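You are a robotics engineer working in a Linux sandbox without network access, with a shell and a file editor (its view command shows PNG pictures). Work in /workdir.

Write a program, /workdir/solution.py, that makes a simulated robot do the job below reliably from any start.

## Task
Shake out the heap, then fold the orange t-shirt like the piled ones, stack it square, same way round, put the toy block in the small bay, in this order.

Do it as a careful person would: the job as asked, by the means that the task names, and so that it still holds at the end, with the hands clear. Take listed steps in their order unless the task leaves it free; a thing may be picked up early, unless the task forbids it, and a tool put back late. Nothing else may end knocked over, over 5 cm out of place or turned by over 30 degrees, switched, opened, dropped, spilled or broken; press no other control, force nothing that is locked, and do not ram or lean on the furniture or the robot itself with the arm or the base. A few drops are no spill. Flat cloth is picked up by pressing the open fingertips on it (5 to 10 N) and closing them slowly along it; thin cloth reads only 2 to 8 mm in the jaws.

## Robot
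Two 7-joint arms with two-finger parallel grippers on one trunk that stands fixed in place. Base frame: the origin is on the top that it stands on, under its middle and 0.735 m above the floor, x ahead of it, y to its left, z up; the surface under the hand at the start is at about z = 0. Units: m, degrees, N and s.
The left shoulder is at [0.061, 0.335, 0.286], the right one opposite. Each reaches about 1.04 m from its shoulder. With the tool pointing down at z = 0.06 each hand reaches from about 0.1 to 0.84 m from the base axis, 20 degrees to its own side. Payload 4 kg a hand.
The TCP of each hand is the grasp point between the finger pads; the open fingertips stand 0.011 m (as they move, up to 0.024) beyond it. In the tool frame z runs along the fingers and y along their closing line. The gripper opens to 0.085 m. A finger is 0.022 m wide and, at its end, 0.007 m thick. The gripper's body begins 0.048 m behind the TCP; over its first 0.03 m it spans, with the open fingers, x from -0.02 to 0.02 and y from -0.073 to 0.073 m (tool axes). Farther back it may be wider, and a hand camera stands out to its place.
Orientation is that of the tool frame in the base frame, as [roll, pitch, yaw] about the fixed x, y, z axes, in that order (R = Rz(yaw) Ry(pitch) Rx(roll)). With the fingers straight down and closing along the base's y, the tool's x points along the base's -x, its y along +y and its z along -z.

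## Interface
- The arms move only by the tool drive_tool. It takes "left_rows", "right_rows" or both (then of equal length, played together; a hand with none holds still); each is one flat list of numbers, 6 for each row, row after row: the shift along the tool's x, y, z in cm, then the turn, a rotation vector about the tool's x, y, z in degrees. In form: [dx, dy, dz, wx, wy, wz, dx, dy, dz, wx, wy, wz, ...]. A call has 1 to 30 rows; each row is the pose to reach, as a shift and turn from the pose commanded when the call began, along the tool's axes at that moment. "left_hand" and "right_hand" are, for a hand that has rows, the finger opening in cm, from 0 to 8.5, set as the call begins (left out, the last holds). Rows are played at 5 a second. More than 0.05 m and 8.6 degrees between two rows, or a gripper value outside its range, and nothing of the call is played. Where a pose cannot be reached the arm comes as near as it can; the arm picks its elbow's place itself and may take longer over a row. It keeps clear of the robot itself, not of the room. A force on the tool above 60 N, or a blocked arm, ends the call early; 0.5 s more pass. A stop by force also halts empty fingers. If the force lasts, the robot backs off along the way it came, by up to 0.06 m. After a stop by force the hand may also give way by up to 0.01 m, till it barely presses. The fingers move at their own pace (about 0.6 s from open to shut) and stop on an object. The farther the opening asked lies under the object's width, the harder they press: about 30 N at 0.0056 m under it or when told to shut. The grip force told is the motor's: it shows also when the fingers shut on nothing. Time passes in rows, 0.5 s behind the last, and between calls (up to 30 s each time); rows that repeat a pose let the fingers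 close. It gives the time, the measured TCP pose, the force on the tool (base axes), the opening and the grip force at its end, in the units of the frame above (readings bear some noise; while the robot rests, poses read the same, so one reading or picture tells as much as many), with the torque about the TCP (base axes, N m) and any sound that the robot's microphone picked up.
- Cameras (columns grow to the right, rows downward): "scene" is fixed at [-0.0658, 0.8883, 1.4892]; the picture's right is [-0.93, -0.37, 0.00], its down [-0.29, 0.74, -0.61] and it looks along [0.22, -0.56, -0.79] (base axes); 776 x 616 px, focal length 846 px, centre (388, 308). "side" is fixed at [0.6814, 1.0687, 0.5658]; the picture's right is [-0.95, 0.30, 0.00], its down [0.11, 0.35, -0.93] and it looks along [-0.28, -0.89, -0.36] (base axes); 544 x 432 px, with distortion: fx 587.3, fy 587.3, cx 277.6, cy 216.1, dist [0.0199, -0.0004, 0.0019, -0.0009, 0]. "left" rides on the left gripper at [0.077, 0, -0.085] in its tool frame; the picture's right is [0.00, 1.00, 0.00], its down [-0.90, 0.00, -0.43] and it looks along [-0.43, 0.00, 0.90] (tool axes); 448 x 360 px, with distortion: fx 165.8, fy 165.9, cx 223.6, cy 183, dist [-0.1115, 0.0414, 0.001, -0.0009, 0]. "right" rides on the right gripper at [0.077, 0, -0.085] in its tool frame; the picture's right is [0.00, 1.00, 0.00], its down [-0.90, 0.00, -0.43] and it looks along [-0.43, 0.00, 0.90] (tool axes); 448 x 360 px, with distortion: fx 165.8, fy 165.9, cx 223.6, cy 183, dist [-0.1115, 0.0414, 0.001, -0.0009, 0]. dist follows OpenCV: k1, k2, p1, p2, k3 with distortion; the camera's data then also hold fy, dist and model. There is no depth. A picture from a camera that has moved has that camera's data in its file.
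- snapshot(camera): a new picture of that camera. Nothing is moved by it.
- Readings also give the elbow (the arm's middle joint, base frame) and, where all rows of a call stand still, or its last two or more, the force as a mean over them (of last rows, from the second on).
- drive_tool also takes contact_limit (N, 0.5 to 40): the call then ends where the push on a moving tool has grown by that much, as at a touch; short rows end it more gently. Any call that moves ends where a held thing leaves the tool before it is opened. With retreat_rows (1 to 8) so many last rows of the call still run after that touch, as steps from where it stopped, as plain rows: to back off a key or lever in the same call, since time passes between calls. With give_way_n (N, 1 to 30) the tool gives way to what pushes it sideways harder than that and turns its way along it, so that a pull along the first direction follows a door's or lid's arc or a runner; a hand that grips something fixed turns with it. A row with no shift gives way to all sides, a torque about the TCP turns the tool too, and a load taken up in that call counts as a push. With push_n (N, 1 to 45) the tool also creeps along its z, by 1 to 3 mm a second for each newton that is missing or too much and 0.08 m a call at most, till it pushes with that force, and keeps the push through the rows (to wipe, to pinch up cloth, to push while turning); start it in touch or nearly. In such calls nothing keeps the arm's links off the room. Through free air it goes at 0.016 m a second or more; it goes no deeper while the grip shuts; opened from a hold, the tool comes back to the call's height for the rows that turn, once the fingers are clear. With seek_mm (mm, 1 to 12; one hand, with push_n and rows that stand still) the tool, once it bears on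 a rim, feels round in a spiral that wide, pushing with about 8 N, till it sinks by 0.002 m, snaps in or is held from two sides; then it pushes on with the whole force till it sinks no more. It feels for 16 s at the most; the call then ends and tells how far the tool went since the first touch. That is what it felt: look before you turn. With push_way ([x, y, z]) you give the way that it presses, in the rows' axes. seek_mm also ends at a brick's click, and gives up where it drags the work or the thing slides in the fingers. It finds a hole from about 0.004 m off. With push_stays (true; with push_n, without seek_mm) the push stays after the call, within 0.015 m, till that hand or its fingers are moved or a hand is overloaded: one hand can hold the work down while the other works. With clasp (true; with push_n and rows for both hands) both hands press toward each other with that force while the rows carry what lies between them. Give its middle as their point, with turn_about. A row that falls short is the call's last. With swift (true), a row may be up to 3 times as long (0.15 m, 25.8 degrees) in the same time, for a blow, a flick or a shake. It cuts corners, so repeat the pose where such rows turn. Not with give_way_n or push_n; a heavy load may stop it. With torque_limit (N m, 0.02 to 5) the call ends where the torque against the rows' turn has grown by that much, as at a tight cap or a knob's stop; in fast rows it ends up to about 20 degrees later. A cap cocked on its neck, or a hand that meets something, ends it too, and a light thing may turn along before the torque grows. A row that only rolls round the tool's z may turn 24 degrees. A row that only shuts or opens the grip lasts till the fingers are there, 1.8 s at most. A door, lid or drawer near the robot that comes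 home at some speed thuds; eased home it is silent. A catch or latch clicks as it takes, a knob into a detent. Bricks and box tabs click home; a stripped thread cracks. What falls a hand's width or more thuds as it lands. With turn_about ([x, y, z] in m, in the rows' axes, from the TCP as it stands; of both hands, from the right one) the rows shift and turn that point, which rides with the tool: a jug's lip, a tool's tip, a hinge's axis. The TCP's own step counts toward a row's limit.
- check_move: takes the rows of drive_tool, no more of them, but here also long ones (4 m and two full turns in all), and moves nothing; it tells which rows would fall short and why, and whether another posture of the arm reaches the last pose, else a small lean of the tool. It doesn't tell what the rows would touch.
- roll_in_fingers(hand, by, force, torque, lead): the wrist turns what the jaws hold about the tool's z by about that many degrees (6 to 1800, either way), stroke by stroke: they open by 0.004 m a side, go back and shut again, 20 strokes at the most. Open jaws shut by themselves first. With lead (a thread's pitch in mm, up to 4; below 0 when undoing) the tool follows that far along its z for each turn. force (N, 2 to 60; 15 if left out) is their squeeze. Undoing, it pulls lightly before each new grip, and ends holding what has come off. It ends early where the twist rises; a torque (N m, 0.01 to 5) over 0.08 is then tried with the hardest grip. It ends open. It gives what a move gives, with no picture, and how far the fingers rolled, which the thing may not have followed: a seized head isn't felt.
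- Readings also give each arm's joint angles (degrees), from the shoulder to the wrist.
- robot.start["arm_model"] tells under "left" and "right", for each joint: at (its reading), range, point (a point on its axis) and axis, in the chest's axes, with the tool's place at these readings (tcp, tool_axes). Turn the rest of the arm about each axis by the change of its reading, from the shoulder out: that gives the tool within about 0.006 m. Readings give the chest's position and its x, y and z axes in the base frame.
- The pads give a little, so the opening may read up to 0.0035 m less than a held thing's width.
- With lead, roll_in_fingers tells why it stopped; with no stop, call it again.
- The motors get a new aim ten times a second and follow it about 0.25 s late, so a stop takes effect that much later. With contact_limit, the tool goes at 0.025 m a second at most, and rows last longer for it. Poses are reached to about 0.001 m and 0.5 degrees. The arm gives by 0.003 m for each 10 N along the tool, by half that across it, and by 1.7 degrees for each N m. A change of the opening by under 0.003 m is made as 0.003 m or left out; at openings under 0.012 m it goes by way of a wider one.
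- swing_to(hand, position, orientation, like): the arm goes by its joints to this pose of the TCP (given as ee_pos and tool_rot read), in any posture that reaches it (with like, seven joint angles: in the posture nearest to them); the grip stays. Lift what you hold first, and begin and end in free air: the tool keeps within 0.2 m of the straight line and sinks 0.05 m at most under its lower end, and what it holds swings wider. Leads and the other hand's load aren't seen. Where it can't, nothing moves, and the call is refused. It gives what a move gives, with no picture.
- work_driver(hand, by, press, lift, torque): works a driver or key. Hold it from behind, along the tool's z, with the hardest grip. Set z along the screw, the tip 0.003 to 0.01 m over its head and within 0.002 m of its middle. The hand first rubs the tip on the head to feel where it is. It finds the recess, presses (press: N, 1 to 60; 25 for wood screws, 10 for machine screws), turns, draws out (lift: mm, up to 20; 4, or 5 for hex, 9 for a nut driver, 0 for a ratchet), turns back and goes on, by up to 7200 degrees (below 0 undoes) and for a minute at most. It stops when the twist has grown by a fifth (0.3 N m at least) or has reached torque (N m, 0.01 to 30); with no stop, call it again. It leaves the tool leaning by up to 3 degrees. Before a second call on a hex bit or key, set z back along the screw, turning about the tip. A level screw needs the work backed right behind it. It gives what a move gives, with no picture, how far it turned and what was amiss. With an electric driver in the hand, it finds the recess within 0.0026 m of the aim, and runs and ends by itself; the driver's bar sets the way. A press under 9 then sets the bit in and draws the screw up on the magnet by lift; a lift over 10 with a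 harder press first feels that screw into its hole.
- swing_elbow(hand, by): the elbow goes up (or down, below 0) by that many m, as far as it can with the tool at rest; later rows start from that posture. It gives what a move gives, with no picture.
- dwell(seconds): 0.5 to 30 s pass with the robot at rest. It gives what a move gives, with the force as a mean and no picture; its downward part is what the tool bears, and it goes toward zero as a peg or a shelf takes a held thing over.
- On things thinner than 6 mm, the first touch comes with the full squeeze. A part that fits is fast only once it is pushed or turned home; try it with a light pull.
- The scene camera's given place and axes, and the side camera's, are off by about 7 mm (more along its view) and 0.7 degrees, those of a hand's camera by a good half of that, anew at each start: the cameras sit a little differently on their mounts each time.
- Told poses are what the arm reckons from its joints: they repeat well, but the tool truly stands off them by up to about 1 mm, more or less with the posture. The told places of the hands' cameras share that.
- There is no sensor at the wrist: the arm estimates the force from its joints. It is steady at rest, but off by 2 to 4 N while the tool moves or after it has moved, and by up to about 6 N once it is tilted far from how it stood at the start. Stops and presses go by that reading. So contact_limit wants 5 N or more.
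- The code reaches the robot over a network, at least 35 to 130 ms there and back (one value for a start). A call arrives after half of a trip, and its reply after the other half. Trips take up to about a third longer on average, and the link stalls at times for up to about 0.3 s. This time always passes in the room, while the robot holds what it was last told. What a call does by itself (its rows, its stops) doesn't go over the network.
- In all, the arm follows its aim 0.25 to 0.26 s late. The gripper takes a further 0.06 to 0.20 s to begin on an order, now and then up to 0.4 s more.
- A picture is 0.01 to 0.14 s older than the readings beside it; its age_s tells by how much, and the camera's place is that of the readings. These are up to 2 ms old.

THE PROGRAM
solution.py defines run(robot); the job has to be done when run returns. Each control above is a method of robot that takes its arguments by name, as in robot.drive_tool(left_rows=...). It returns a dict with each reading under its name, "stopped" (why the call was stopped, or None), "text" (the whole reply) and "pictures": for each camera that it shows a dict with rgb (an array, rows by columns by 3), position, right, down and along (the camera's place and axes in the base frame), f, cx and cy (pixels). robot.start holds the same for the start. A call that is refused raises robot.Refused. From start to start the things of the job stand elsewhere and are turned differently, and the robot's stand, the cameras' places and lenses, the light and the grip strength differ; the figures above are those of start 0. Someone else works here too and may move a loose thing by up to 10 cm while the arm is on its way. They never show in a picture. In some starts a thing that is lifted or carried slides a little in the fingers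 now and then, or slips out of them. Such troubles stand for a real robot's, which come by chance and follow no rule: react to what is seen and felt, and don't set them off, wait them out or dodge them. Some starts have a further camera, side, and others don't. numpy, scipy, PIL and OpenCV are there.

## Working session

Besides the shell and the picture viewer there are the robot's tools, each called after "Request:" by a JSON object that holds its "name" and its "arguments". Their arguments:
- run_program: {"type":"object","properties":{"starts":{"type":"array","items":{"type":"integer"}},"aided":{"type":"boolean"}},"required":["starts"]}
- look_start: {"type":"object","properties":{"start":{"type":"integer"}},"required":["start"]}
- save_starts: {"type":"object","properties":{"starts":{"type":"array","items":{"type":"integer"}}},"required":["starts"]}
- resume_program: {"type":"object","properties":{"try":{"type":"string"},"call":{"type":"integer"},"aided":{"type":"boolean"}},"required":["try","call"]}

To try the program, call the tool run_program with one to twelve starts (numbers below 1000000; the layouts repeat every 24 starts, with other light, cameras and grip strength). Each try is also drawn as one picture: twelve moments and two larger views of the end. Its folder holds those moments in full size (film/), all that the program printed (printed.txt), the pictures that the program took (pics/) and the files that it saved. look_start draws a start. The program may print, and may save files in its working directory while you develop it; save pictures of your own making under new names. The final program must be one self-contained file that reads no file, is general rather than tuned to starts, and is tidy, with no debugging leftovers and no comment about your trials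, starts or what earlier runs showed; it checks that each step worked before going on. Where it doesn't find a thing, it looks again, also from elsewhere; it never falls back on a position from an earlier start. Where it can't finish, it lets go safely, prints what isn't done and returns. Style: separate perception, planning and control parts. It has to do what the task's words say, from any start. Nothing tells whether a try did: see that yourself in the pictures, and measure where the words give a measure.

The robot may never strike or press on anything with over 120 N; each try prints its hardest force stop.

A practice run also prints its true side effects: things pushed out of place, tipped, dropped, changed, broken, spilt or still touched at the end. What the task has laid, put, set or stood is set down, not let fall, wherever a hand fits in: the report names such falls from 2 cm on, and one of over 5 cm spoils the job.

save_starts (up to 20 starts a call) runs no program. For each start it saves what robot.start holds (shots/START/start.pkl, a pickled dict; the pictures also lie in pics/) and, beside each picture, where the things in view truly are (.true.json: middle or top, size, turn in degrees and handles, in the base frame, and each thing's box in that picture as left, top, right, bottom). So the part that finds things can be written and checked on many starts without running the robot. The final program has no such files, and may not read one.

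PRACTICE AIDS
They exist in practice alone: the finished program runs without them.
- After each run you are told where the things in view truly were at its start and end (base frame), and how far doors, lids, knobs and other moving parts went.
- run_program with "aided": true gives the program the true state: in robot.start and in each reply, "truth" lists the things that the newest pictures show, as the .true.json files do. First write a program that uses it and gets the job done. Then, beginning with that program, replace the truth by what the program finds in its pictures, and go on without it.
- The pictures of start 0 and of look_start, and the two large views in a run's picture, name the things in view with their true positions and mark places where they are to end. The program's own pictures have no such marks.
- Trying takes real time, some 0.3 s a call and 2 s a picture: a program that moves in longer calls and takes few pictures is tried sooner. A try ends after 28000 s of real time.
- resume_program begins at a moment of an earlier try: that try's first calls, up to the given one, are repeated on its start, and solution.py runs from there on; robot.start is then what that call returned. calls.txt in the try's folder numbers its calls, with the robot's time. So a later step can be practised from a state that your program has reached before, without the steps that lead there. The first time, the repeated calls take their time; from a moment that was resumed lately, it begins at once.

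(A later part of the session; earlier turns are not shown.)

Request:
{"name": "run_program", "arguments": {"starts": [6625,6652,6677,6704,6729,6755,6780,6806,6834,6859,6884,6910]}}

```text
start 6625: the program ran to its end; ended at 241 s after 124 calls; force stops 0; side effects: none; picture: runs/037_start6625/film.png
truly, at the start (base frame, m): orange t-shirt middle [0.698, 0.218, 0.032], its own corners (two of the hem, then the upper outer ends) [[0.62, 0.207, 0.001], [0.691, 0.221, 0.001], [0.755, 0.123, 0.001], [0.638, 0.29, 0.001]], the middle of its top edge [0.784, 0.201, 0.005], 20% lying open; toy block middle [0.369, 0.419, 0.02], turned -85.0 degrees; small bay top [0.234, -0.377, 0.005], turned -78.0 degrees; folded teal t-shirt middle [0.399, -0.337, 0.036], turned -76.0 degrees; folded blue t-shirt middle [0.413, -0.336, 0.015], turned -79.0 degrees; memory tray middle [0.37, -0.347, 0.009], turned -78.0 degrees
truly, at the end (base frame, m): orange t-shirt middle [0.392, -0.34, 0.06], its own corners (two of the hem, then the upper outer ends) [[0.48, -0.283, 0.054], [0.503, -0.369, 0.052], [0.43, -0.295, 0.06], [0.432, -0.395, 0.063]], the middle of its top edge [0.49, -0.306, 0.052], 26% lying open; toy block middle [0.242, -0.379, 0.025], turned 103.0 degrees; small bay top [0.234, -0.377, 0.005], turned -78.0 degrees; folded teal t-shirt middle [0.399, -0.337, 0.036], turned -76.0 degrees; memory tray middle [0.37, -0.347, 0.009], turned -78.0 degrees; folded blue t-shirt middle [0.413, -0.336, 0.015], turned -79.0 degrees
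The shirt is folded and stacked, and the block is in the small bay.

start 6652: the program ran to its end; ended at 246 s after 123 calls; force stops 0; side effects: none; picture: runs/037_start6652/film.png
truly, at the start (base frame, m): orange t-shirt middle [0.723, 0.197, 0.032], its own corners (two of the hem, then the upper outer ends) [[0.643, 0.199, 0.001], [0.716, 0.201, 0.001], [0.763, 0.094, 0.001], [0.675, 0.278, 0.001]], the middle of its top edge [0.804, 0.167, 0.005], 21% lying open; toy block middle [0.382, 0.432, 0.02], turned -116.0 degrees; small bay top [0.252, -0.299, 0.005], turned -76.0 degrees; folded teal t-shirt middle [0.417, -0.256, 0.036], turned -75.0 degrees; folded blue t-shirt middle [0.43, -0.254, 0.015], turned -78.0 degrees; memory tray middle [0.387, -0.266, 0.009], turned -76.0 degrees
truly, at the end (base frame, m): orange t-shirt middle [0.411, -0.255, 0.06], its own corners (two of the hem, then the upper outer ends) [[0.503, -0.194, 0.053], [0.521, -0.271, 0.055], [0.448, -0.193, 0.056], [0.441, -0.304, 0.07]], the middle of its top edge [0.509, -0.22, 0.052], 25% lying open; toy block middle [0.258, -0.301, 0.025], turned -165.0 degrees; small bay top [0.252, -0.299, 0.005], turned -76.0 degrees; folded teal t-shirt middle [0.416, -0.256, 0.036], turned -75.0 degrees; memory tray middle [0.387, -0.266, 0.009], turned -76.0 degrees; folded blue t-shirt middle [0.43, -0.254, 0.015], turned -78.0 degrees
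The shirt is folded and stacked, and the block is in the small bay.

start 6677: the program ran to its end; ended at 243 s after 117 calls; force stops 0; side effects: none; picture: runs/037_start6677/film.png
truly, at the start (base frame, m): orange t-shirt middle [0.716, 0.005, 0.032], its own corners (two of the hem, then the upper outer ends) [[0.637, 0.004, 0.001], [0.71, 0.009, 0.001], [0.762, -0.095, 0.001], [0.664, 0.084, 0.001]], the middle of its top edge [0.799, -0.021, 0.005], 21% lying open; toy block middle [0.37, 0.342, 0.02], turned -108.0 degrees; small bay top [0.261, -0.289, 0.005], turned -111.0 degrees; folded teal t-shirt middle [0.421, -0.347, 0.036], turned -110.0 degrees; memory tray middle [0.39, -0.339, 0.009], turned -111.0 degrees; folded blue t-shirt middle [0.427, -0.356, 0.015], turned -113.0 degrees
truly, at the end (base frame, m): orange t-shirt middle [0.421, -0.346, 0.06], its own corners (two of the hem, then the upper outer ends) [[0.531, -0.35, 0.052], [0.491, -0.44, 0.054], [0.488, -0.349, 0.056], [0.423, -0.415, 0.061]], the middle of its top edge [0.524, -0.363, 0.054], 26% lying open; toy block middle [0.264, -0.296, 0.025], turned 159.0 degrees; small bay top [0.261, -0.289, 0.005], turned -111.0 degrees; folded teal t-shirt middle [0.421, -0.347, 0.036], turned -110.0 degrees; memory tray middle [0.39, -0.339, 0.009], turned -111.0 degrees; folded blue t-shirt middle [0.427, -0.356, 0.015], turned -113.0 degrees
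The shirt is folded and stacked, and the block is in the small bay.

start 6704: the program ran to its end; ended at 266 s after 129 calls; force stops 0; side effects: none; picture: runs/037_start6704/film.png
truly, at the start (base frame, m): orange t-shirt middle [0.581, 0.02, 0.032], its own corners (two of the hem, then the upper outer ends) [[0.507, -0.01, 0.001], [0.573, 0.021, 0.001], [0.659, -0.058, 0.001], [0.504, 0.075, 0.001]], the middle of its top edge [0.668, 0.025, 0.005], 21% lying open; toy block middle [0.314, 0.282, 0.02], turned -72.0 degrees; small bay top [0.189, -0.429, 0.005], turned -81.0 degrees; folded teal t-shirt middle [0.357, -0.4, 0.036], turned -80.0 degrees; folded blue t-shirt middle [0.371, -0.4, 0.015], turned -83.0 degrees; memory tray middle [0.327, -0.408, 0.009], turned -81.0 degrees
truly, at the end (base frame, m): orange t-shirt middle [0.347, -0.399, 0.061], its own corners (two of the hem, then the upper outer ends) [[0.442, -0.346, 0.057], [0.458, -0.42, 0.056], [0.373, -0.351, 0.065], [0.373, -0.446, 0.071]], the middle of its top edge [0.452, -0.378, 0.055], 25% lying open; toy block middle [0.192, -0.432, 0.025], turned 99.0 degrees; small bay top [0.189, -0.429, 0.005], turned -81.0 degrees; folded teal t-shirt middle [0.357, -0.4, 0.036], turned -80.0 degrees; memory tray middle [0.327, -0.408, 0.009], turned -81.0 degrees; folded blue t-shirt middle [0.371, -0.4, 0.015], turned -83.0 degrees
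The shirt is folded and stacked, and the block is in the small bay.

start 6729: the program ran to its end; ended at 253 s after 124 calls; force stops 0; side effects: none; picture: runs/037_start6729/film.png
truly, at the start (base frame, m): orange t-shirt middle [0.666, 0.212, 0.032], its own corners (two of the hem, then the upper outer ends) [[0.592, 0.184, 0.001], [0.659, 0.213, 0.001], [0.743, 0.132, 0.001], [0.591, 0.269, 0.001]], the middle of its top edge [0.753, 0.215, 0.005], 20% lying open; toy block middle [0.356, 0.425, 0.02], turned -79.0 degrees; small bay top [0.244, -0.36, 0.005], turned -91.0 degrees; folded teal t-shirt middle [0.414, -0.36, 0.036], turned -90.0 degrees
truly, at the end (base frame, m): orange t-shirt middle [0.406, -0.361, 0.06], its own corners (two of the hem, then the upper outer ends) [[0.508, -0.346, 0.055], [0.515, -0.428, 0.056], [0.452, -0.323, 0.056], [0.415, -0.413, 0.069]], the middle of its top edge [0.5, -0.352, 0.059], 25% lying open; toy block middle [0.246, -0.365, 0.025], turned 89.0 degrees; small bay top [0.244, -0.36, 0.005], turned -91.0 degrees; folded teal t-shirt middle [0.414, -0.36, 0.036], turned -90.0 degrees; memory tray middle [0.383, -0.363, 0.009], turned -91.0 degrees; folded blue t-shirt middle [0.424, -0.369, 0.015], turned -93.0 degrees; brown shipping box right bottom flap middle [0.015, -0.326, -0.13], turned to -0.0 degrees (shut 90.0, open 0.0); brown shipping box back bottom flap middle [0.011, -0.291, -0.123], turned to 0.0 degrees (shut 90.0, open 0.0)
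truly, parts that move: brown shipping box left bottom flap turns from 90 (shut) to 0 (open) degrees: 0 at the start, 0 to 0 on the way, 0 at the end; brown shipping box front bottom flap turns from 90 (shut) to 0 (open) degrees: 0 at the start, 0 to 0 on the way, 0 at the end; brown shipping box back bottom flap turns from 90 (shut) to 0 (open) degrees: 0 at the start, 0 to 0 on the way, 0 at the end; brown shipping box right bottom flap turns from 90 (shut) to 0 (open) degrees: -0 at the start, -0 to -0 on the way, -0 at the end
The shirt is folded and stacked, and the block is in the small bay.

start 6755: the program ran to its end; ended at 252 s after 126 calls; force stops 0; side effects: none; picture: runs/037_start6755/film.png
truly, at the start (base frame, m): orange t-shirt middle [0.686, 0.171, 0.032], its own corners (two of the hem, then the upper outer ends) [[0.607, 0.175, 0.001], [0.68, 0.175, 0.001], [0.724, 0.067, 0.001], [0.64, 0.254, 0.001]], the middle of its top edge [0.767, 0.139, 0.005], 21% lying open; toy block middle [0.382, 0.447, 0.02], turned -84.0 degrees; small bay top [0.211, -0.342, 0.005], turned -95.0 degrees; folded teal t-shirt middle [0.381, -0.353, 0.036], turned -94.0 degrees; folded blue t-shirt middle [0.391, -0.365, 0.015], turned -96.0 degrees; memory tray middle [0.35, -0.354, 0.009], turned -95.0 degrees; blue towel middle [0.727, -0.267, 0.01], its own corners [[0.596, -0.451, 0.001], [0.817, -0.49, 0.001], [0.802, -0.039, 0.001], [0.628, -0.077, 0.001]], 59% lying open
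truly, at the end (base frame, m): orange t-shirt middle [0.377, -0.349, 0.06], its own corners (two of the hem, then the upper outer ends) [[0.475, -0.313, 0.054], [0.467, -0.396, 0.06], [0.439, -0.328, 0.062], [0.409, -0.401, 0.07]], the middle of its top edge [0.481, -0.346, 0.051], 27% lying open; toy block middle [0.215, -0.344, 0.025], turned 175.0 degrees; small bay top [0.211, -0.342, 0.005], turned -95.0 degrees; folded teal t-shirt middle [0.381, -0.353, 0.036], turned -94.0 degrees; memory tray middle [0.35, -0.354, 0.009], turned -95.0 degrees; folded blue t-shirt middle [0.391, -0.365, 0.015], turned -96.0 degrees
The shirt is folded and stacked, and the block is in the small bay.

start 6780: the program ran to its end; ended at 251 s after 123 calls; force stops 0; side effects: none; picture: runs/037_start6780/film.png
truly, at the start (base frame, m): orange t-shirt middle [0.687, 0.152, 0.032], its own corners (two of the hem, then the upper outer ends) [[0.608, 0.145, 0.001], [0.68, 0.156, 0.001], [0.74, 0.056, 0.001], [0.629, 0.227, 0.001]], the middle of its top edge [0.771, 0.133, 0.005], 20% lying open; toy block middle [0.383, 0.411, 0.02], turned -107.0 degrees; small bay top [0.218, -0.324, 0.005], turned -104.0 degrees; folded teal t-shirt middle [0.384, -0.362, 0.036], turned -103.0 degrees; folded blue t-shirt middle [0.392, -0.374, 0.015], turned -105.0 degrees; memory tray middle [0.353, -0.357, 0.009], turned -104.0 degrees
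truly, at the end (base frame, m): orange t-shirt middle [0.374, -0.365, 0.059], its own corners (two of the hem, then the upper outer ends) [[0.467, -0.362, 0.059], [0.445, -0.444, 0.057], [0.443, -0.351, 0.06], [0.39, -0.425, 0.064]], the middle of its top edge [0.481, -0.386, 0.048], 27% lying open; toy block middle [0.219, -0.326, 0.025], turned 167.0 degrees; small bay top [0.218, -0.324, 0.005], turned -104.0 degrees; folded teal t-shirt middle [0.384, -0.362, 0.036], turned -103.0 degrees; memory tray middle [0.353, -0.357, 0.009], turned -104.0 degrees; folded blue t-shirt middle [0.392, -0.374, 0.015], turned -105.0 degrees
The shirt is folded and stacked, and the block is in the small bay.

start 6806: the program ran to its end; ended at 228 s after 119 calls; force stops 0; side effects: none; picture: runs/037_start6806/film.png
truly, at the start (base frame, m): orange t-shirt middle [0.651, 0.115, 0.032], its own corners (two of the hem, then the upper outer ends) [[0.577, 0.087, 0.001], [0.644, 0.116, 0.001], [0.728, 0.035, 0.001], [0.576, 0.172, 0.001]], the middle of its top edge [0.738, 0.118, 0.005], 21% lying open; toy block middle [0.313, 0.389, 0.02], turned -116.0 degrees; small bay top [0.208, -0.293, 0.005], turned -103.0 degrees; folded teal t-shirt middle [0.375, -0.329, 0.036], turned -102.0 degrees; folded blue t-shirt middle [0.382, -0.342, 0.015], turned -105.0 degrees; memory tray middle [0.344, -0.325, 0.009], turned -103.0 degrees; blue towel middle [0.677, -0.317, 0.01], its own corners [[0.546, -0.501, 0.001], [0.767, -0.54, 0.001], [0.752, -0.089, 0.001], [0.578, -0.127, 0.001]], 59% lying open; packet of labels middle [0.821, 0.282, 0.025], turned -93.0 degrees
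truly, at the end (base frame, m): orange t-shirt middle [0.374, -0.325, 0.058], its own corners (two of the hem, then the upper outer ends) [[0.473, -0.289, 0.051], [0.461, -0.389, 0.051], [0.44, -0.298, 0.057], [0.396, -0.396, 0.067]], the middle of its top edge [0.487, -0.354, 0.047], 28% lying open; toy block middle [0.21, -0.296, 0.025], turned -103.0 degrees; small bay top [0.208, -0.293, 0.005], turned -103.0 degrees; folded teal t-shirt middle [0.375, -0.329, 0.036], turned -102.0 degrees; memory tray middle [0.344, -0.325, 0.009], turned -103.0 degrees; folded blue t-shirt middle [0.382, -0.342, 0.015], turned -105.0 degrees
The shirt is folded and stacked, and the block is in the small bay.

start 6834: the program ran to its end; ended at 254 s after 123 calls; force stops 0; side effects: none; picture: runs/037_start6834/film.png
truly, at the start (base frame, m): orange t-shirt middle [0.71, 0.113, 0.032], its own corners (two of the hem, then the upper outer ends) [[0.632, 0.125, 0.001], [0.704, 0.117, 0.001], [0.737, 0.005, 0.001], [0.673, 0.199, 0.001]], the middle of its top edge [0.787, 0.072, 0.005], 20% lying open; toy block middle [0.35, 0.317, 0.02], turned -79.0 degrees; small bay top [0.279, -0.304, 0.005], turned -102.0 degrees; folded teal t-shirt middle [0.446, -0.336, 0.036], turned -101.0 degrees; folded blue t-shirt middle [0.454, -0.35, 0.015], turned -104.0 degrees; memory tray middle [0.415, -0.333, 0.009], turned -102.0 degrees
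truly, at the end (base frame, m): orange t-shirt middle [0.438, -0.332, 0.059], its own corners (two of the hem, then the upper outer ends) [[0.544, -0.32, 0.052], [0.528, -0.381, 0.054], [0.494, -0.295, 0.06], [0.449, -0.396, 0.066]], the middle of its top edge [0.547, -0.346, 0.049], 25% lying open; toy block middle [0.279, -0.305, 0.025], turned 168.0 degrees; small bay top [0.279, -0.304, 0.005], turned -102.0 degrees; folded teal t-shirt middle [0.446, -0.336, 0.036], turned -101.0 degrees; memory tray middle [0.415, -0.333, 0.009], turned -102.0 degrees; folded blue t-shirt middle [0.454, -0.35, 0.015], turned -104.0 degrees
The shirt is folded and stacked, and the block is in the small bay.

start 6859: the program ran to its end; ended at 253 s after 125 calls; force stops 0; side effects: none; picture: runs/037_start6859/film.png
truly, at the start (base frame, m): orange t-shirt middle [0.62, 0.02, 0.032], its own corners (two of the hem, then the upper outer ends) [[0.541, 0.017, 0.001], [0.613, 0.024, 0.001], [0.668, -0.079, 0.001], [0.566, 0.098, 0.001]], the middle of its top edge [0.704, -0.004, 0.005], 21% lying open; toy block middle [0.312, 0.286, 0.02], turned -95.0 degrees; small bay top [0.191, -0.437, 0.005], turned -85.0 degrees; folded teal t-shirt middle [0.36, -0.419, 0.036], turned -84.0 degrees; folded blue t-shirt middle [0.374, -0.422, 0.015], turned -86.0 degrees; memory tray middle [0.329, -0.425, 0.009], turned -85.0 degrees; blue towel middle [0.677, -0.417, 0.01], its own corners [[0.546, -0.601, 0.001], [0.767, -0.64, 0.001], [0.752, -0.189, 0.001], [0.578, -0.227, 0.001]], 59% lying open
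truly, at the end (base frame, m): orange t-shirt middle [0.353, -0.417, 0.062], its own corners (two of the hem, then the upper outer ends) [[0.425, -0.382, 0.052], [0.456, -0.449, 0.055], [0.41, -0.36, 0.061], [0.396, -0.463, 0.074]], the middle of its top edge [0.458, -0.408, 0.048], 25% lying open; toy block middle [0.198, -0.441, 0.025], turned -84.0 degrees; small bay top [0.191, -0.437, 0.005], turned -85.0 degrees; folded teal t-shirt middle [0.36, -0.419, 0.036], turned -84.0 degrees; memory tray middle [0.329, -0.425, 0.009], turned -85.0 degrees; folded blue t-shirt middle [0.374, -0.422, 0.015], turned -86.0 degrees
The shirt is folded and stacked, and the block is in the small bay.

start 6884: the program ran to its end; ended at 241 s after 121 calls; force stops 0; side effects: none; picture: runs/037_start6884/film.png
truly, at the start (base frame, m): orange t-shirt middle [0.633, 0.013, 0.032], its own corners (two of the hem, then the upper outer ends) [[0.555, 0.001, 0.001], [0.626, 0.016, 0.001], [0.691, -0.081, 0.001], [0.572, 0.084, 0.001]], the middle of its top edge [0.719, -0.003, 0.005], 20% lying open; toy block middle [0.387, 0.272, 0.02], turned -116.0 degrees; small bay top [0.267, -0.573, 0.005], turned -87.0 degrees; folded teal t-shirt middle [0.437, -0.561, 0.036], turned -86.0 degrees; blue towel middle [0.727, -0.417, 0.01], its own corners [[0.596, -0.601, 0.001], [0.817, -0.64, 0.001], [0.802, -0.189, 0.001], [0.628, -0.227, 0.001]], 59% lying open; folded blue t-shirt middle [0.451, -0.566, 0.015], turned -89.0 degrees; memory tray middle [0.406, -0.566, 0.009], turned -87.0 degrees
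truly, at the end (base frame, m): orange t-shirt middle [0.435, -0.564, 0.061], its own corners (two of the hem, then the upper outer ends) [[0.515, -0.527, 0.055], [0.54, -0.639, 0.051], [0.479, -0.501, 0.067], [0.462, -0.618, 0.062]], the middle of its top edge [0.548, -0.564, 0.048], 26% lying open; toy block middle [0.275, -0.576, 0.025], turned -177.0 degrees; small bay top [0.267, -0.573, 0.005], turned -87.0 degrees; folded teal t-shirt middle [0.437, -0.561, 0.036], turned -86.0 degrees; memory tray middle [0.406, -0.566, 0.009], turned -87.0 degrees; folded blue t-shirt middle [0.451, -0.566, 0.015], turned -89.0 degrees
The shirt is folded and stacked, and the block is in the small bay.

start 6910: the program ran to its end; ended at 277 s after 134 calls; force stops 0; side effects: none; picture: runs/037_start6910/film.png
truly, at the start (base frame, m): orange t-shirt middle [0.68, -0.056, 0.032], its own corners (two of the hem, then the upper outer ends) [[0.601, -0.06, 0.001], [0.673, -0.052, 0.001], [0.729, -0.154, 0.001], [0.625, 0.021, 0.001]], the middle of its top edge [0.764, -0.078, 0.005], 20% lying open; toy block middle [0.38, 0.27, 0.02], turned -108.0 degrees; small bay top [0.245, -0.483, 0.005], turned -80.0 degrees; folded teal t-shirt middle [0.412, -0.45, 0.036], turned -79.0 degrees; folded blue t-shirt middle [0.426, -0.449, 0.015], turned -81.0 degrees; memory tray middle [0.382, -0.459, 0.009], turned -80.0 degrees; blue towel middle [0.727, -0.417, 0.01], its own corners [[0.596, -0.601, 0.001], [0.817, -0.64, 0.001], [0.802, -0.189, 0.001], [0.628, -0.227, 0.001]], 59% lying open
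truly, at the end (base frame, m): orange t-shirt middle [0.403, -0.444, 0.06], its own corners (two of the hem, then the upper outer ends) [[0.488, -0.375, 0.053], [0.505, -0.453, 0.055], [0.431, -0.383, 0.062], [0.451, -0.491, 0.064]], the middle of its top edge [0.51, -0.41, 0.048], 27% lying open; toy block middle [0.246, -0.485, 0.025], turned 10.0 degrees; small bay top [0.245, -0.483, 0.005], turned -80.0 degrees; folded teal t-shirt middle [0.412, -0.45, 0.036], turned -79.0 degrees; memory tray middle [0.382, -0.459, 0.009], turned -80.0 degrees; folded blue t-shirt middle [0.426, -0.449, 0.015], turned -81.0 degrees; brown shipping box back bottom flap middle [0.011, -0.441, -0.123], turned to 0.0 degrees (shut 90.0, open 0.0)
truly, parts that move: brown shipping box left bottom flap turns from 90 (shut) to 0 (open) degrees: 0 at the start, 0 to 0 on the way, 0 at the end; brown shipping box front bottom flap turns from 90 (shut) to 0 (open) degrees: 0 at the start, 0 to 0 on the way, 0 at the end; brown shipping box back bottom flap turns from 90 (shut) to 0 (open) degrees: 0 at the start, 0 to 0 on the way, 0 at the end
The shirt is folded and stacked, and the block is in the small bay.
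```

```bash
cd /workdir && python -m tools.judge 037 && cat tools/judge.py
```

```text
start      pileL pileW | fitL fitW minL minW | past pile F L B R | stick F L B R | offA offL turn | calls time
 6625/ 1  208  172 |  206  179  219  198 |   -1    4   -9    5 |   11   10    2    9 |    4   -1   -0 | 124 241.2 
 6652/ 4  208  172 |  206  179  214  185 |   -2    5  -10  -11 |    4    1    3    5 |    3    5    3 | 123 246.3 
 6677/ 5  208  172 |  207  182  220  201 |    3    4  -12    8 |   12    7    1   12 |    7   -2   -2 | 117 242.8 
 6704/ 8  209  172 |  209  177  215  185 |   -6    4   -8   -8 |    5    5    2    3 |    0    5    0 | 129 265.6 
 6729/ 9  210  172 |  205  186  214  197 |   -9    5   -6    3 |    7    3    3    7 |   -2    1   -1 | 124 253.2 
 6755/11  210  172 |  210  187  221  193 |    1    8   -9   -4 |   10    2    1    4 |    5    5   -0 | 126 251.9 
 6780/12  210  172 |  211  190  222  199 |   -1   -2   -6   13 |   11    4    1    6 |    2   -7   -2 | 123 250.7 
 6806/14  211  172 |  222  183  232  191 |   14    7  -10   -5 |   10    4    1    4 |   11    7   -1 | 119 227.8 
 6834/18  211  171 |  214  173  219  180 |   -1   -1   -7   -8 |    6    3    1    4 |    2    4   -0 | 123 253.6 
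 6859/19  210  172 |  208  175  218  188 |   -2    5   -9   -6 |   10    8    3    7 |    3    5    2 | 125 252.9 
 6884/20  210  172 |  209  171  227  183 |    6   -7  -10    3 |    8    5    8   10 |    7   -6    0 | 121 241.2 
 6910/22  210  172 |  216  176  229  180 |    8    6   -8  -15 |   10    4    2    4 |    8   10    3 | 134 277.3 
mean  210  180  221  190    0    3   -8   -2    9    5    2    6    4    2
sd      5    6    6    7    6    4    2    8    3    2    2    3    3    5
"""python -m tools.judge RUN [cols]: judges a clean run from its pics/: the pile before, the shirt on it, the bay"""
from tools.s import *
S=mod()
def load(f):
    p={k:(np.array(v,float) if isinstance(v,list) else v) for k,v in json.load(open(f[:-4]+'.json')).items()}
    p['rgb']=cv2.imread(f)[...,::-1].copy(); return p
def flat(v,F,size,res,z):
    g=S.Grid(S.Box(F.origin,F.heading,*size),res); u,w=v.project(np.dstack([g.points,np.full(g.points.shape[:2],z)]))
    im=cv2.remap(v.camera['rgb'].astype(np.float32),u,w,cv2.INTER_CUBIC)*np.median(v.image/(v.camera['rgb']+4.),axis=(0,1))
    return np.ascontiguousarray(np.clip(im*235,0,255).astype(np.uint8)[::-1,::-1,::-1])
ims=[];lab=[];R=[]; res=0.0009
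print('start      pileL pileW | fitL fitW minL minW | past pile F L B R | stick F L B R | offA offL turn | calls time')
for d in dirs(int(sys.argv[1])):
    n=d.split('start')[-1]; p0=load(d+'/pics/000_right.png')
    axes=np.array([p0[k] for k in ('right','down','along')]); own=np.array([[0,1,0],[-.9011,0,-.4335],[-.4335,0,.9011]])
    tool=axes.T@own; tcp=p0['position']-tool@np.array([.077,0,-.085]); cal=S.mount_offset(S.View(p0,0.0853),tcp,tool)
    V=[S.View(load(f),0.02,cal) for f in sorted(glob.glob(d+'/pics/*_right.png'))[1:]]
    P=None; top=None
    for v in V:
        if v.camera['along'][2]>-0.8: continue
        try: q=S.find_pile(v)
        except Exception: q=None
        if q is not None and np.linalg.norm(v.position[:2]-q.origin)<0.08: P=q; top=None
        elif P is not None and np.linalg.norm(v.position[:2]-P.origin)<0.06: top=v
    calls=open(d+'/calls.txt').read().split('\n')[-2].split(); said=open(d+'/printed.txt').read().strip()
    if top is None: print(n,int(n)%24,'-',said); continue
    g=S.Grid(S.Box(P.origin,P.heading,.36,.36),0.001); m=S.find_cloth([top],g,0.062); o=g.outline(m); B=S.fitted_box(o,P.heading); loc=B.local(o); pl=P.local(o); mb=S.bounding_box(o).facing(P.heading)
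    out=[loc[:,0].max()-B.length/2,loc[:,1].max()-B.width/2,-loc[:,0].min()-B.length/2,-loc[:,1].min()-B.width/2]
    past=[pl[:,0].max()-.229/2,pl[:,1].max()-.189/2,-pl[:,0].min()-.229/2,-pl[:,1].min()-.189/2]
    f=lambda a:' '.join('%4.0f'%(1000*x) for x in a)
    print('%5s/%2d'%(n,int(n)%24),f([P.length,P.width]),'|',f([B.length,B.width,mb.length,mb.width]),'|',f(past),'|',f(out),'|',f(P.local(mb.origin)),'%4.0f'%S.wrap(B.heading-P.heading),'|',calls[0],calls[1],'' if said.startswith('The shirt is') else said)
    R.append(np.r_[B.length,B.width,mb.length,mb.width,past,out,P.local(mb.origin)])
    im=flat(top,P,(0.29,0.26),res,0.06); H,W=im.shape[:2]; q=P.local(S.Box(P.origin,P.heading,.217,.178).corners())
    cv2.polylines(im,[np.c_[W/2-q[:,1]/res,H/2-q[:,0]/res].astype(np.int32)],True,(0,255,255),1,cv2.LINE_AA); ims.append(im); lab.append(n)
R=np.array(R); print('mean',f(R.mean(0))); print('sd  ',f(R.std(0)))
cv2.imwrite('out/a.png',mont(ims,int(sys.argv[2]) if len(sys.argv)>2 else 4,1.0,lab))
```

View /workdir/out/a.png

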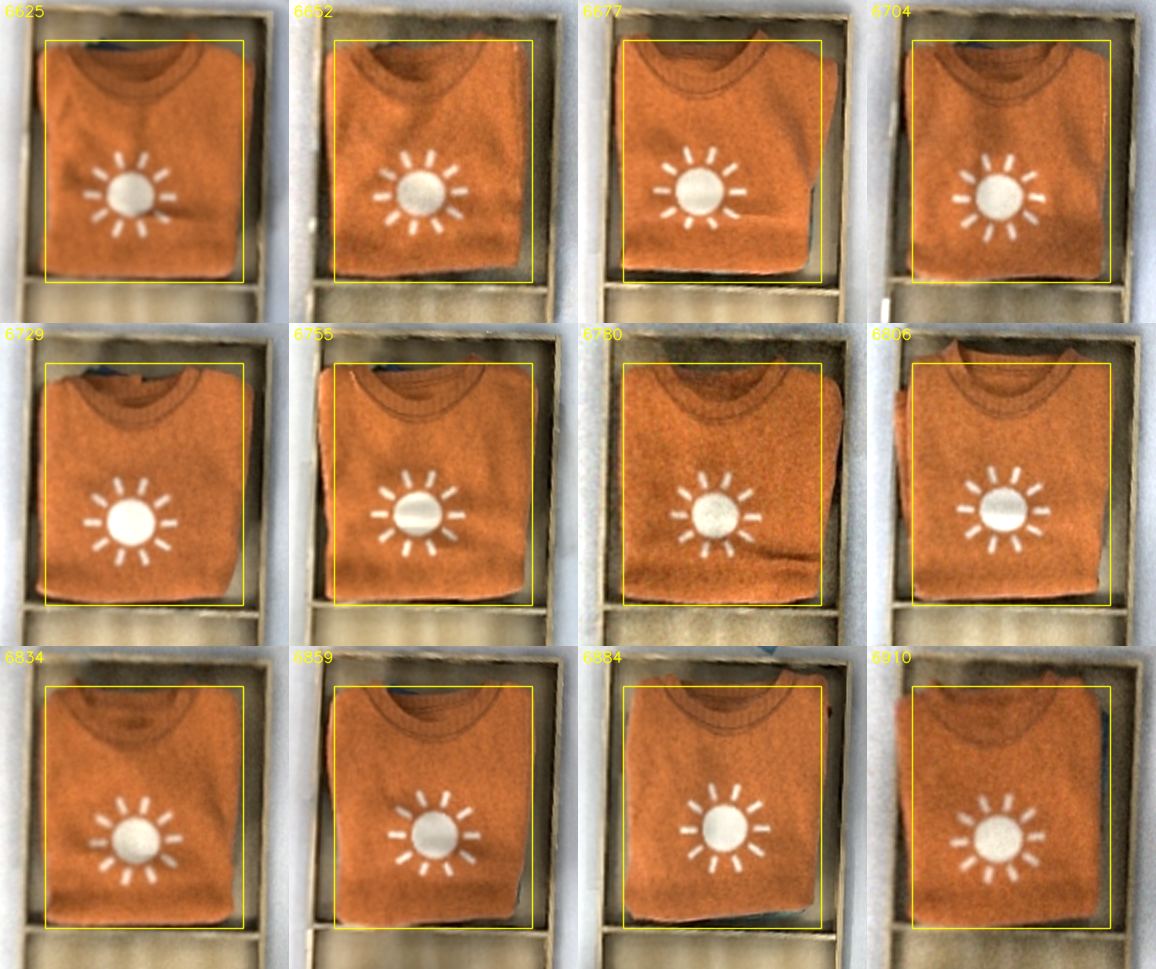

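```bash
cd /workdir && python -m tools.judge 036 && cp out/a.png out/a036.png && python - <<'E'
import cv2,glob,numpy as np
ims=[]
for d in sorted(glob.glob('runs/037_*')):
    f=sorted(glob.glob(d+'/pics/*_right.png'))[-1]
    im=cv2.imread(f); im=cv2.resize(im,(336,270)); cv2.putText(im,d[-4:],(4,16),0,0.55,(0,255,255),1); ims.append(im)
cv2.imwrite('out/c.png',np.vstack([np.hstack(ims[k:k+4]) for k in (0,4,8)]))
E
```

```text
start      pileL pileW | fitL fitW minL minW | past pile F L B R | stick F L B R | offA offL turn | calls time
 6343/ 7  208  172 |  209  167  225  182 |    5   -7   -8    0 |   16    6    1    9 |    4   -7    1 | 160 339.4 
 6360/ 0  207  173 |  207  176  217  191 |    3    6   -9   -9 |    8    6    3    8 |    4    4    3 | 128 252.1 
 6386/ 2  211  172 |  203  181  212  192 |  -11    5   -6   -2 |    7    4    2    9 |   -3    3    1 | 127 262.7 
 6411/ 3  208  172 |  216  174  229  194 |    9    7   -9   -2 |   10    8    2   13 |    8    4    2 | 119 247.6 
 6438/ 6  210  171 |  212  183  225  194 |    5    4   -8    1 |    8    3    5    8 |    6    0    0 | 124 249.6 
 6466/10  208  171 |  216  184  228  187 |    3    9   -4   -9 |    9    2    3    2 |    2    9    2 | 123 253.8 
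 6493/13  209  173 |  213  165  228  175 |   -0   -6   -5    0 |   12    4    1    7 |    3   -4   -3 | 169 335.4 
 6520/16  208  173 |  209  172  217  185 |   -5   -0   -6   -3 |    8    7    1    7 |   -1   -2   -0 | 122 247.0 
 6545/17  209  171 |  207  182  215  188 |   -8    8   -8   -6 |    6    3    3    3 |   -1    6   -2 | 127 263.6 
 6573/21  211  173 |  204  192  214  203 |   -6    5   -9   13 |    9    3    2    8 |    2   -4   -2 | 145 274.2 
 6599/23  209  171 |  217  181  227  191 |    4    5   -5   -2 |    8    6    3    5 |    6    4   -0 | 120 232.5 
 6607/ 7  209  172 |  200  166  217  175 |  -12   -0   -5   -3 |   11   16    2    7 |   -4   -0    1 | 125 243.0 
mean  210  177  221  188   -2    3   -6   -1    9    6    2    7    2    1
sd      5    8    6    8    7    5    2    5    3    4    1    3    4    4
```

View /workdir/out/c.png

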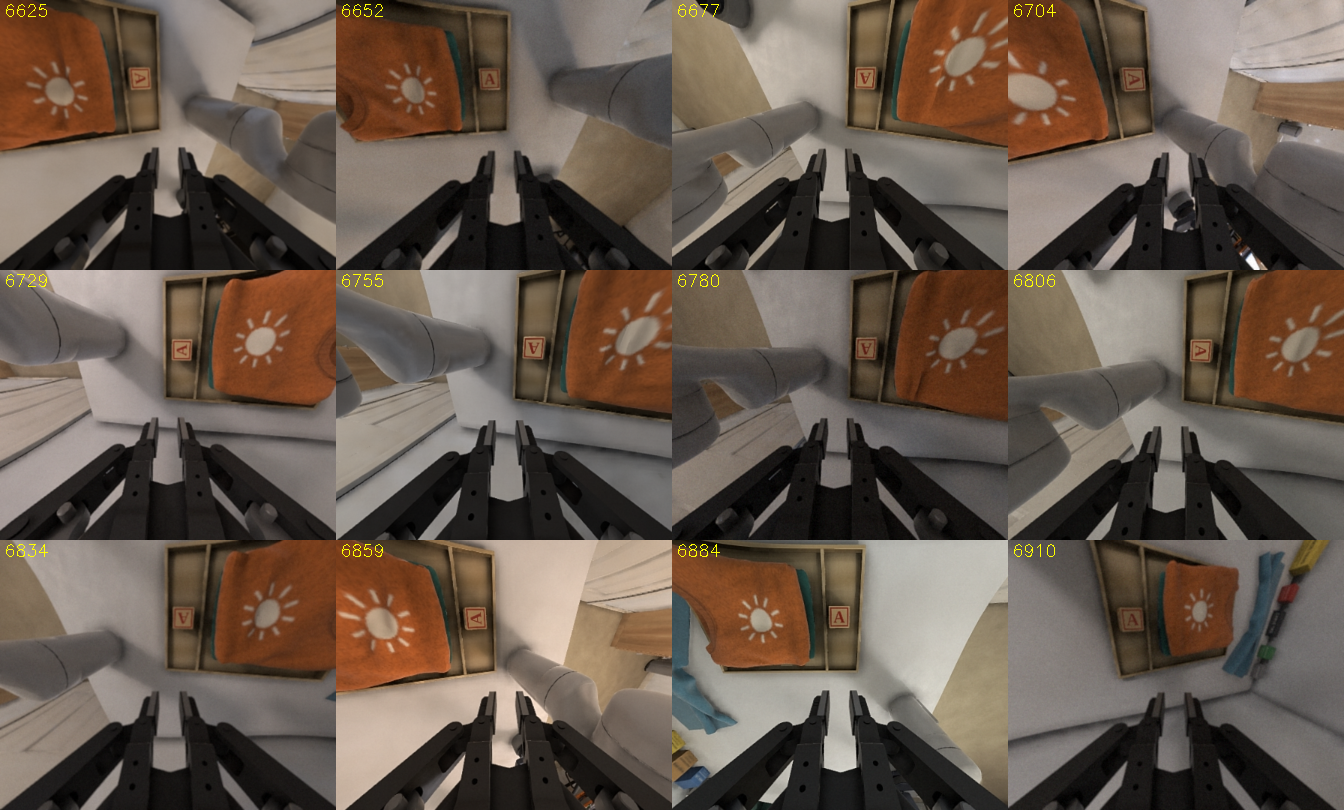

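View /workdir/runs/036_start6607/film.png

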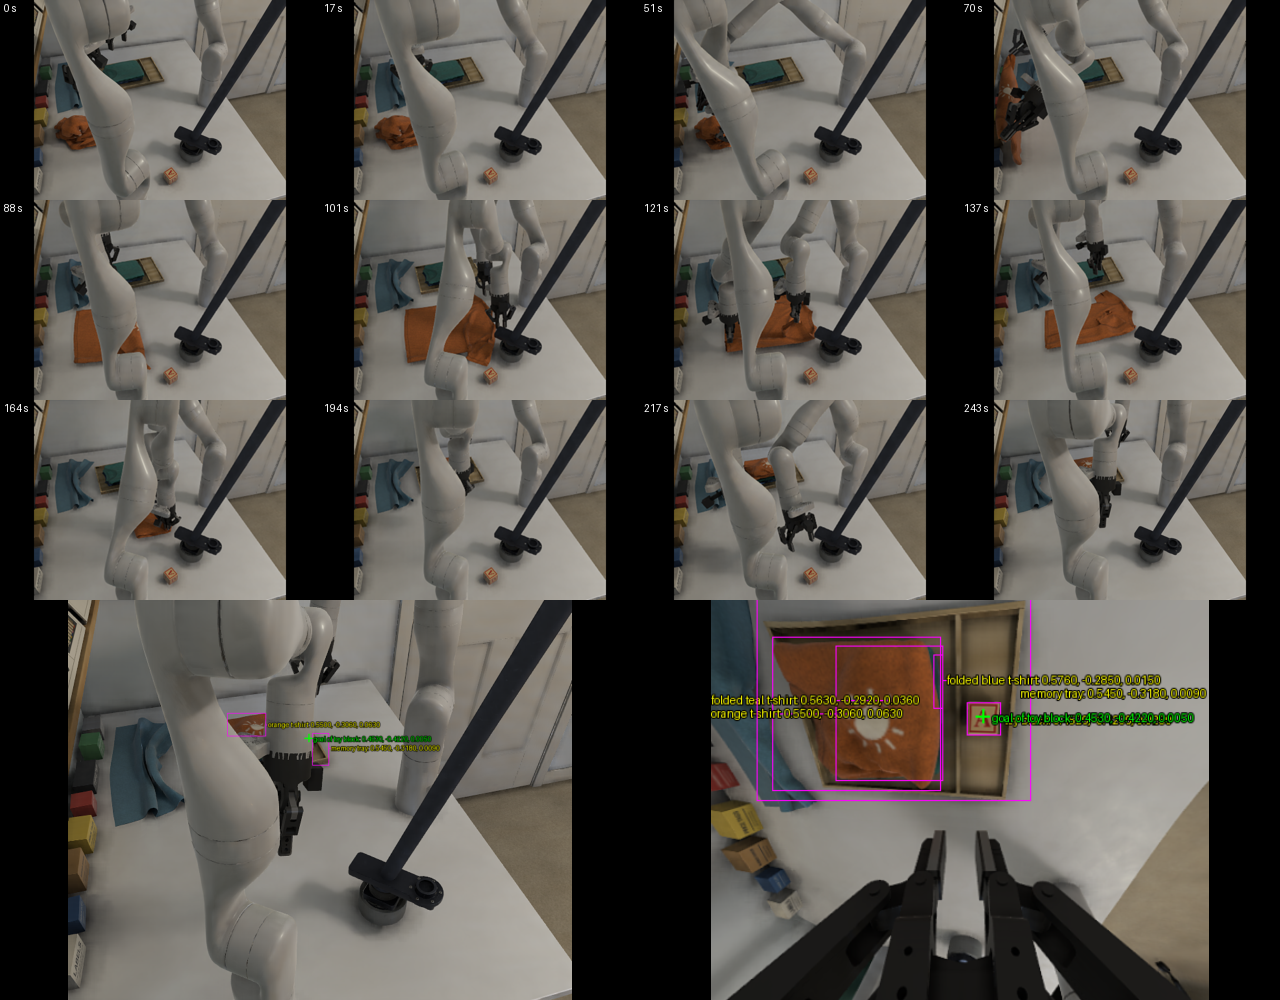

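```bash
cd /workdir && cat tools/looks.py; head -c 1500 runs/036_start6493/calls.txt; ls runs/036_start6493; python -m tools.looks 036 6343 6493 6573
```

```text
"""python -m tools.looks RUN start..: every pair of overhead looks of a clean run, flattened (out/b.png)"""
from tools.s import *
S=mod()
def load(f):
    p={k:(np.array(v,float) if isinstance(v,list) else v) for k,v in json.load(open(f[:-4]+'.json')).items()}
    p['rgb']=cv2.imread(f)[...,::-1].copy(); return p
def cal(d,h):
    p0=load(d+f'/pics/000_{h}.png'); axes=np.array([p0[k] for k in ('right','down','along')]); own=np.array([[0,1,0],[-.9011,0,-.4335],[-.4335,0,.9011]])
    tool=axes.T@own; return S.mount_offset(S.View(p0,0.0853),p0['position']-tool@np.array([.077,0,-.085]),tool)
def pairs(d):
    fs=sorted(glob.glob(d+'/pics/*.png')); C=[cal(d,h) for h in S.HANDS]
    for a,b in zip(fs,fs[1:]):
        if a.endswith('_left.png') and b.endswith('_right.png') and '000_' not in a:
            yield os.path.basename(a)[:3],[S.View(load(f),0.02,c) for f,c in zip((a,b),C)]
def flat(V,c,h,size,res,z=0.005):
    g=S.Grid(S.Box(c,h,*size),res); X=np.dstack([g.points,np.full(g.points.shape[:2],z)]); out=np.zeros(X.shape); best=np.full(X.shape[:2],9.)
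    for v in V:
        u,w=v.project(X); im=cv2.remap(v.camera['rgb'].astype(np.float32),u,w,cv2.INTER_CUBIC)*np.median(v.image/(v.camera['rgb']+4.),axis=(0,1))
        dist=np.linalg.norm(X-v.position,axis=2)+(cv2.remap(v.clear,u,w,cv2.INTER_LINEAR)<0.99); k=dist<best; out[k]=im[k]; best=np.minimum(best,dist)
    return np.ascontiguousarray(np.clip(out*235,0,255).astype(np.uint8)[::-1,::-1,::-1])
if __name__=='__main__':
  ims=[]; lab=[]
  for n in sys.argv[2:]:
    d='runs/%03d_start%s'%(int(sys.argv[1]),n)
    for name,V in list(pairs(d))[2:]:
        m=S.find_cloth(V,S.TABLE_GRID,0.005)
        if m is None: continue
        c=S.bounding_box(S.TABLE_GRID.points[m]).origin; h=S.heading_of(V[0].position-V[1].position)-90
        ims.append(flat(V,c,h,(0.52,0.56),0.0019)); lab.append(n+' '+name)
  cv2.imwrite('out/b.png',mont(ims,5,1.0,lab))
1 6.0 s swing_to
2 8.5 s drive_tool
3 11.0 s drive_tool
4 13.2 s drive_tool
5 15.4 s drive_tool
6 17.6 s drive_tool
7 19.8 s swing_to
8 22.2 s swing_to
9 22.2 s snapshot
10 22.3 s snapshot
11 24.9 s drive_tool
12 25.0 s snapshot
13 47.6 s drive_tool
14 47.7 s snapshot
15 47.8 s snapshot
16 51.3 s drive_tool
17 53.7 s drive_tool
18 55.6 s swing_to
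19 58.1 s drive_tool
20 59.5 s drive_tool
21 60.7 s drive_tool
22 63.3 s drive_tool
23 65.9 s drive_tool
24 69.5 s drive_tool
25 71.5 s drive_tool
26 73.3 s drive_tool
27 75.1 s drive_tool
28 77.4 s drive_tool
29 79.6 s drive_tool
30 81.8 s drive_tool
31 81.8 s snapshot
32 81.9 s snapshot
33 82.4 s check_move
34 84.8 s drive_tool
35 86.9 s drive_tool
36 89.1 s drive_tool
37 91.3 s drive_tool
38 96.9 s drive_tool
39 98.9 s drive_tool
40 100.5 s drive_tool
41 102.6 s drive_tool
42 105.2 s drive_tool
43 107.8 s drive_tool
44 110.4 s drive_tool
45 110.5 s snapshot
46 110.5 s snapshot
47 112.0 s drive_tool
48 112.0 s snapshot
49 112.1 s snapshot
50 112.4 s check_move
51 114.9 s drive_tool
52 117.5 s drive_tool
53 120.0 s drive_tool
54 121.8 s swing_to
55 124.2 s drive_tool
56 125.4 s drive_tool
57 127.3 s drive_tool
58 128.9 s swing_to
59 130.8 s drive_tool
60 132.8 s drive_tool
61 135.4 s drive_tool
62 137.6 s swing_to
63 140.2 s drive_tool
64 142.7 s drive_tool
65 142.8 s snapshot
66 142.9 s snapshot
67 145.4 s drive_tool
68 147.6 s drive_tool
69 149.8 s drive_tool
70 151.9 s drive_tool
71 154.0 s drive_tool
72 156.4 s drive_tool
73 158calls.txt
film
film.png
pics
printed.txt
solution.py
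```

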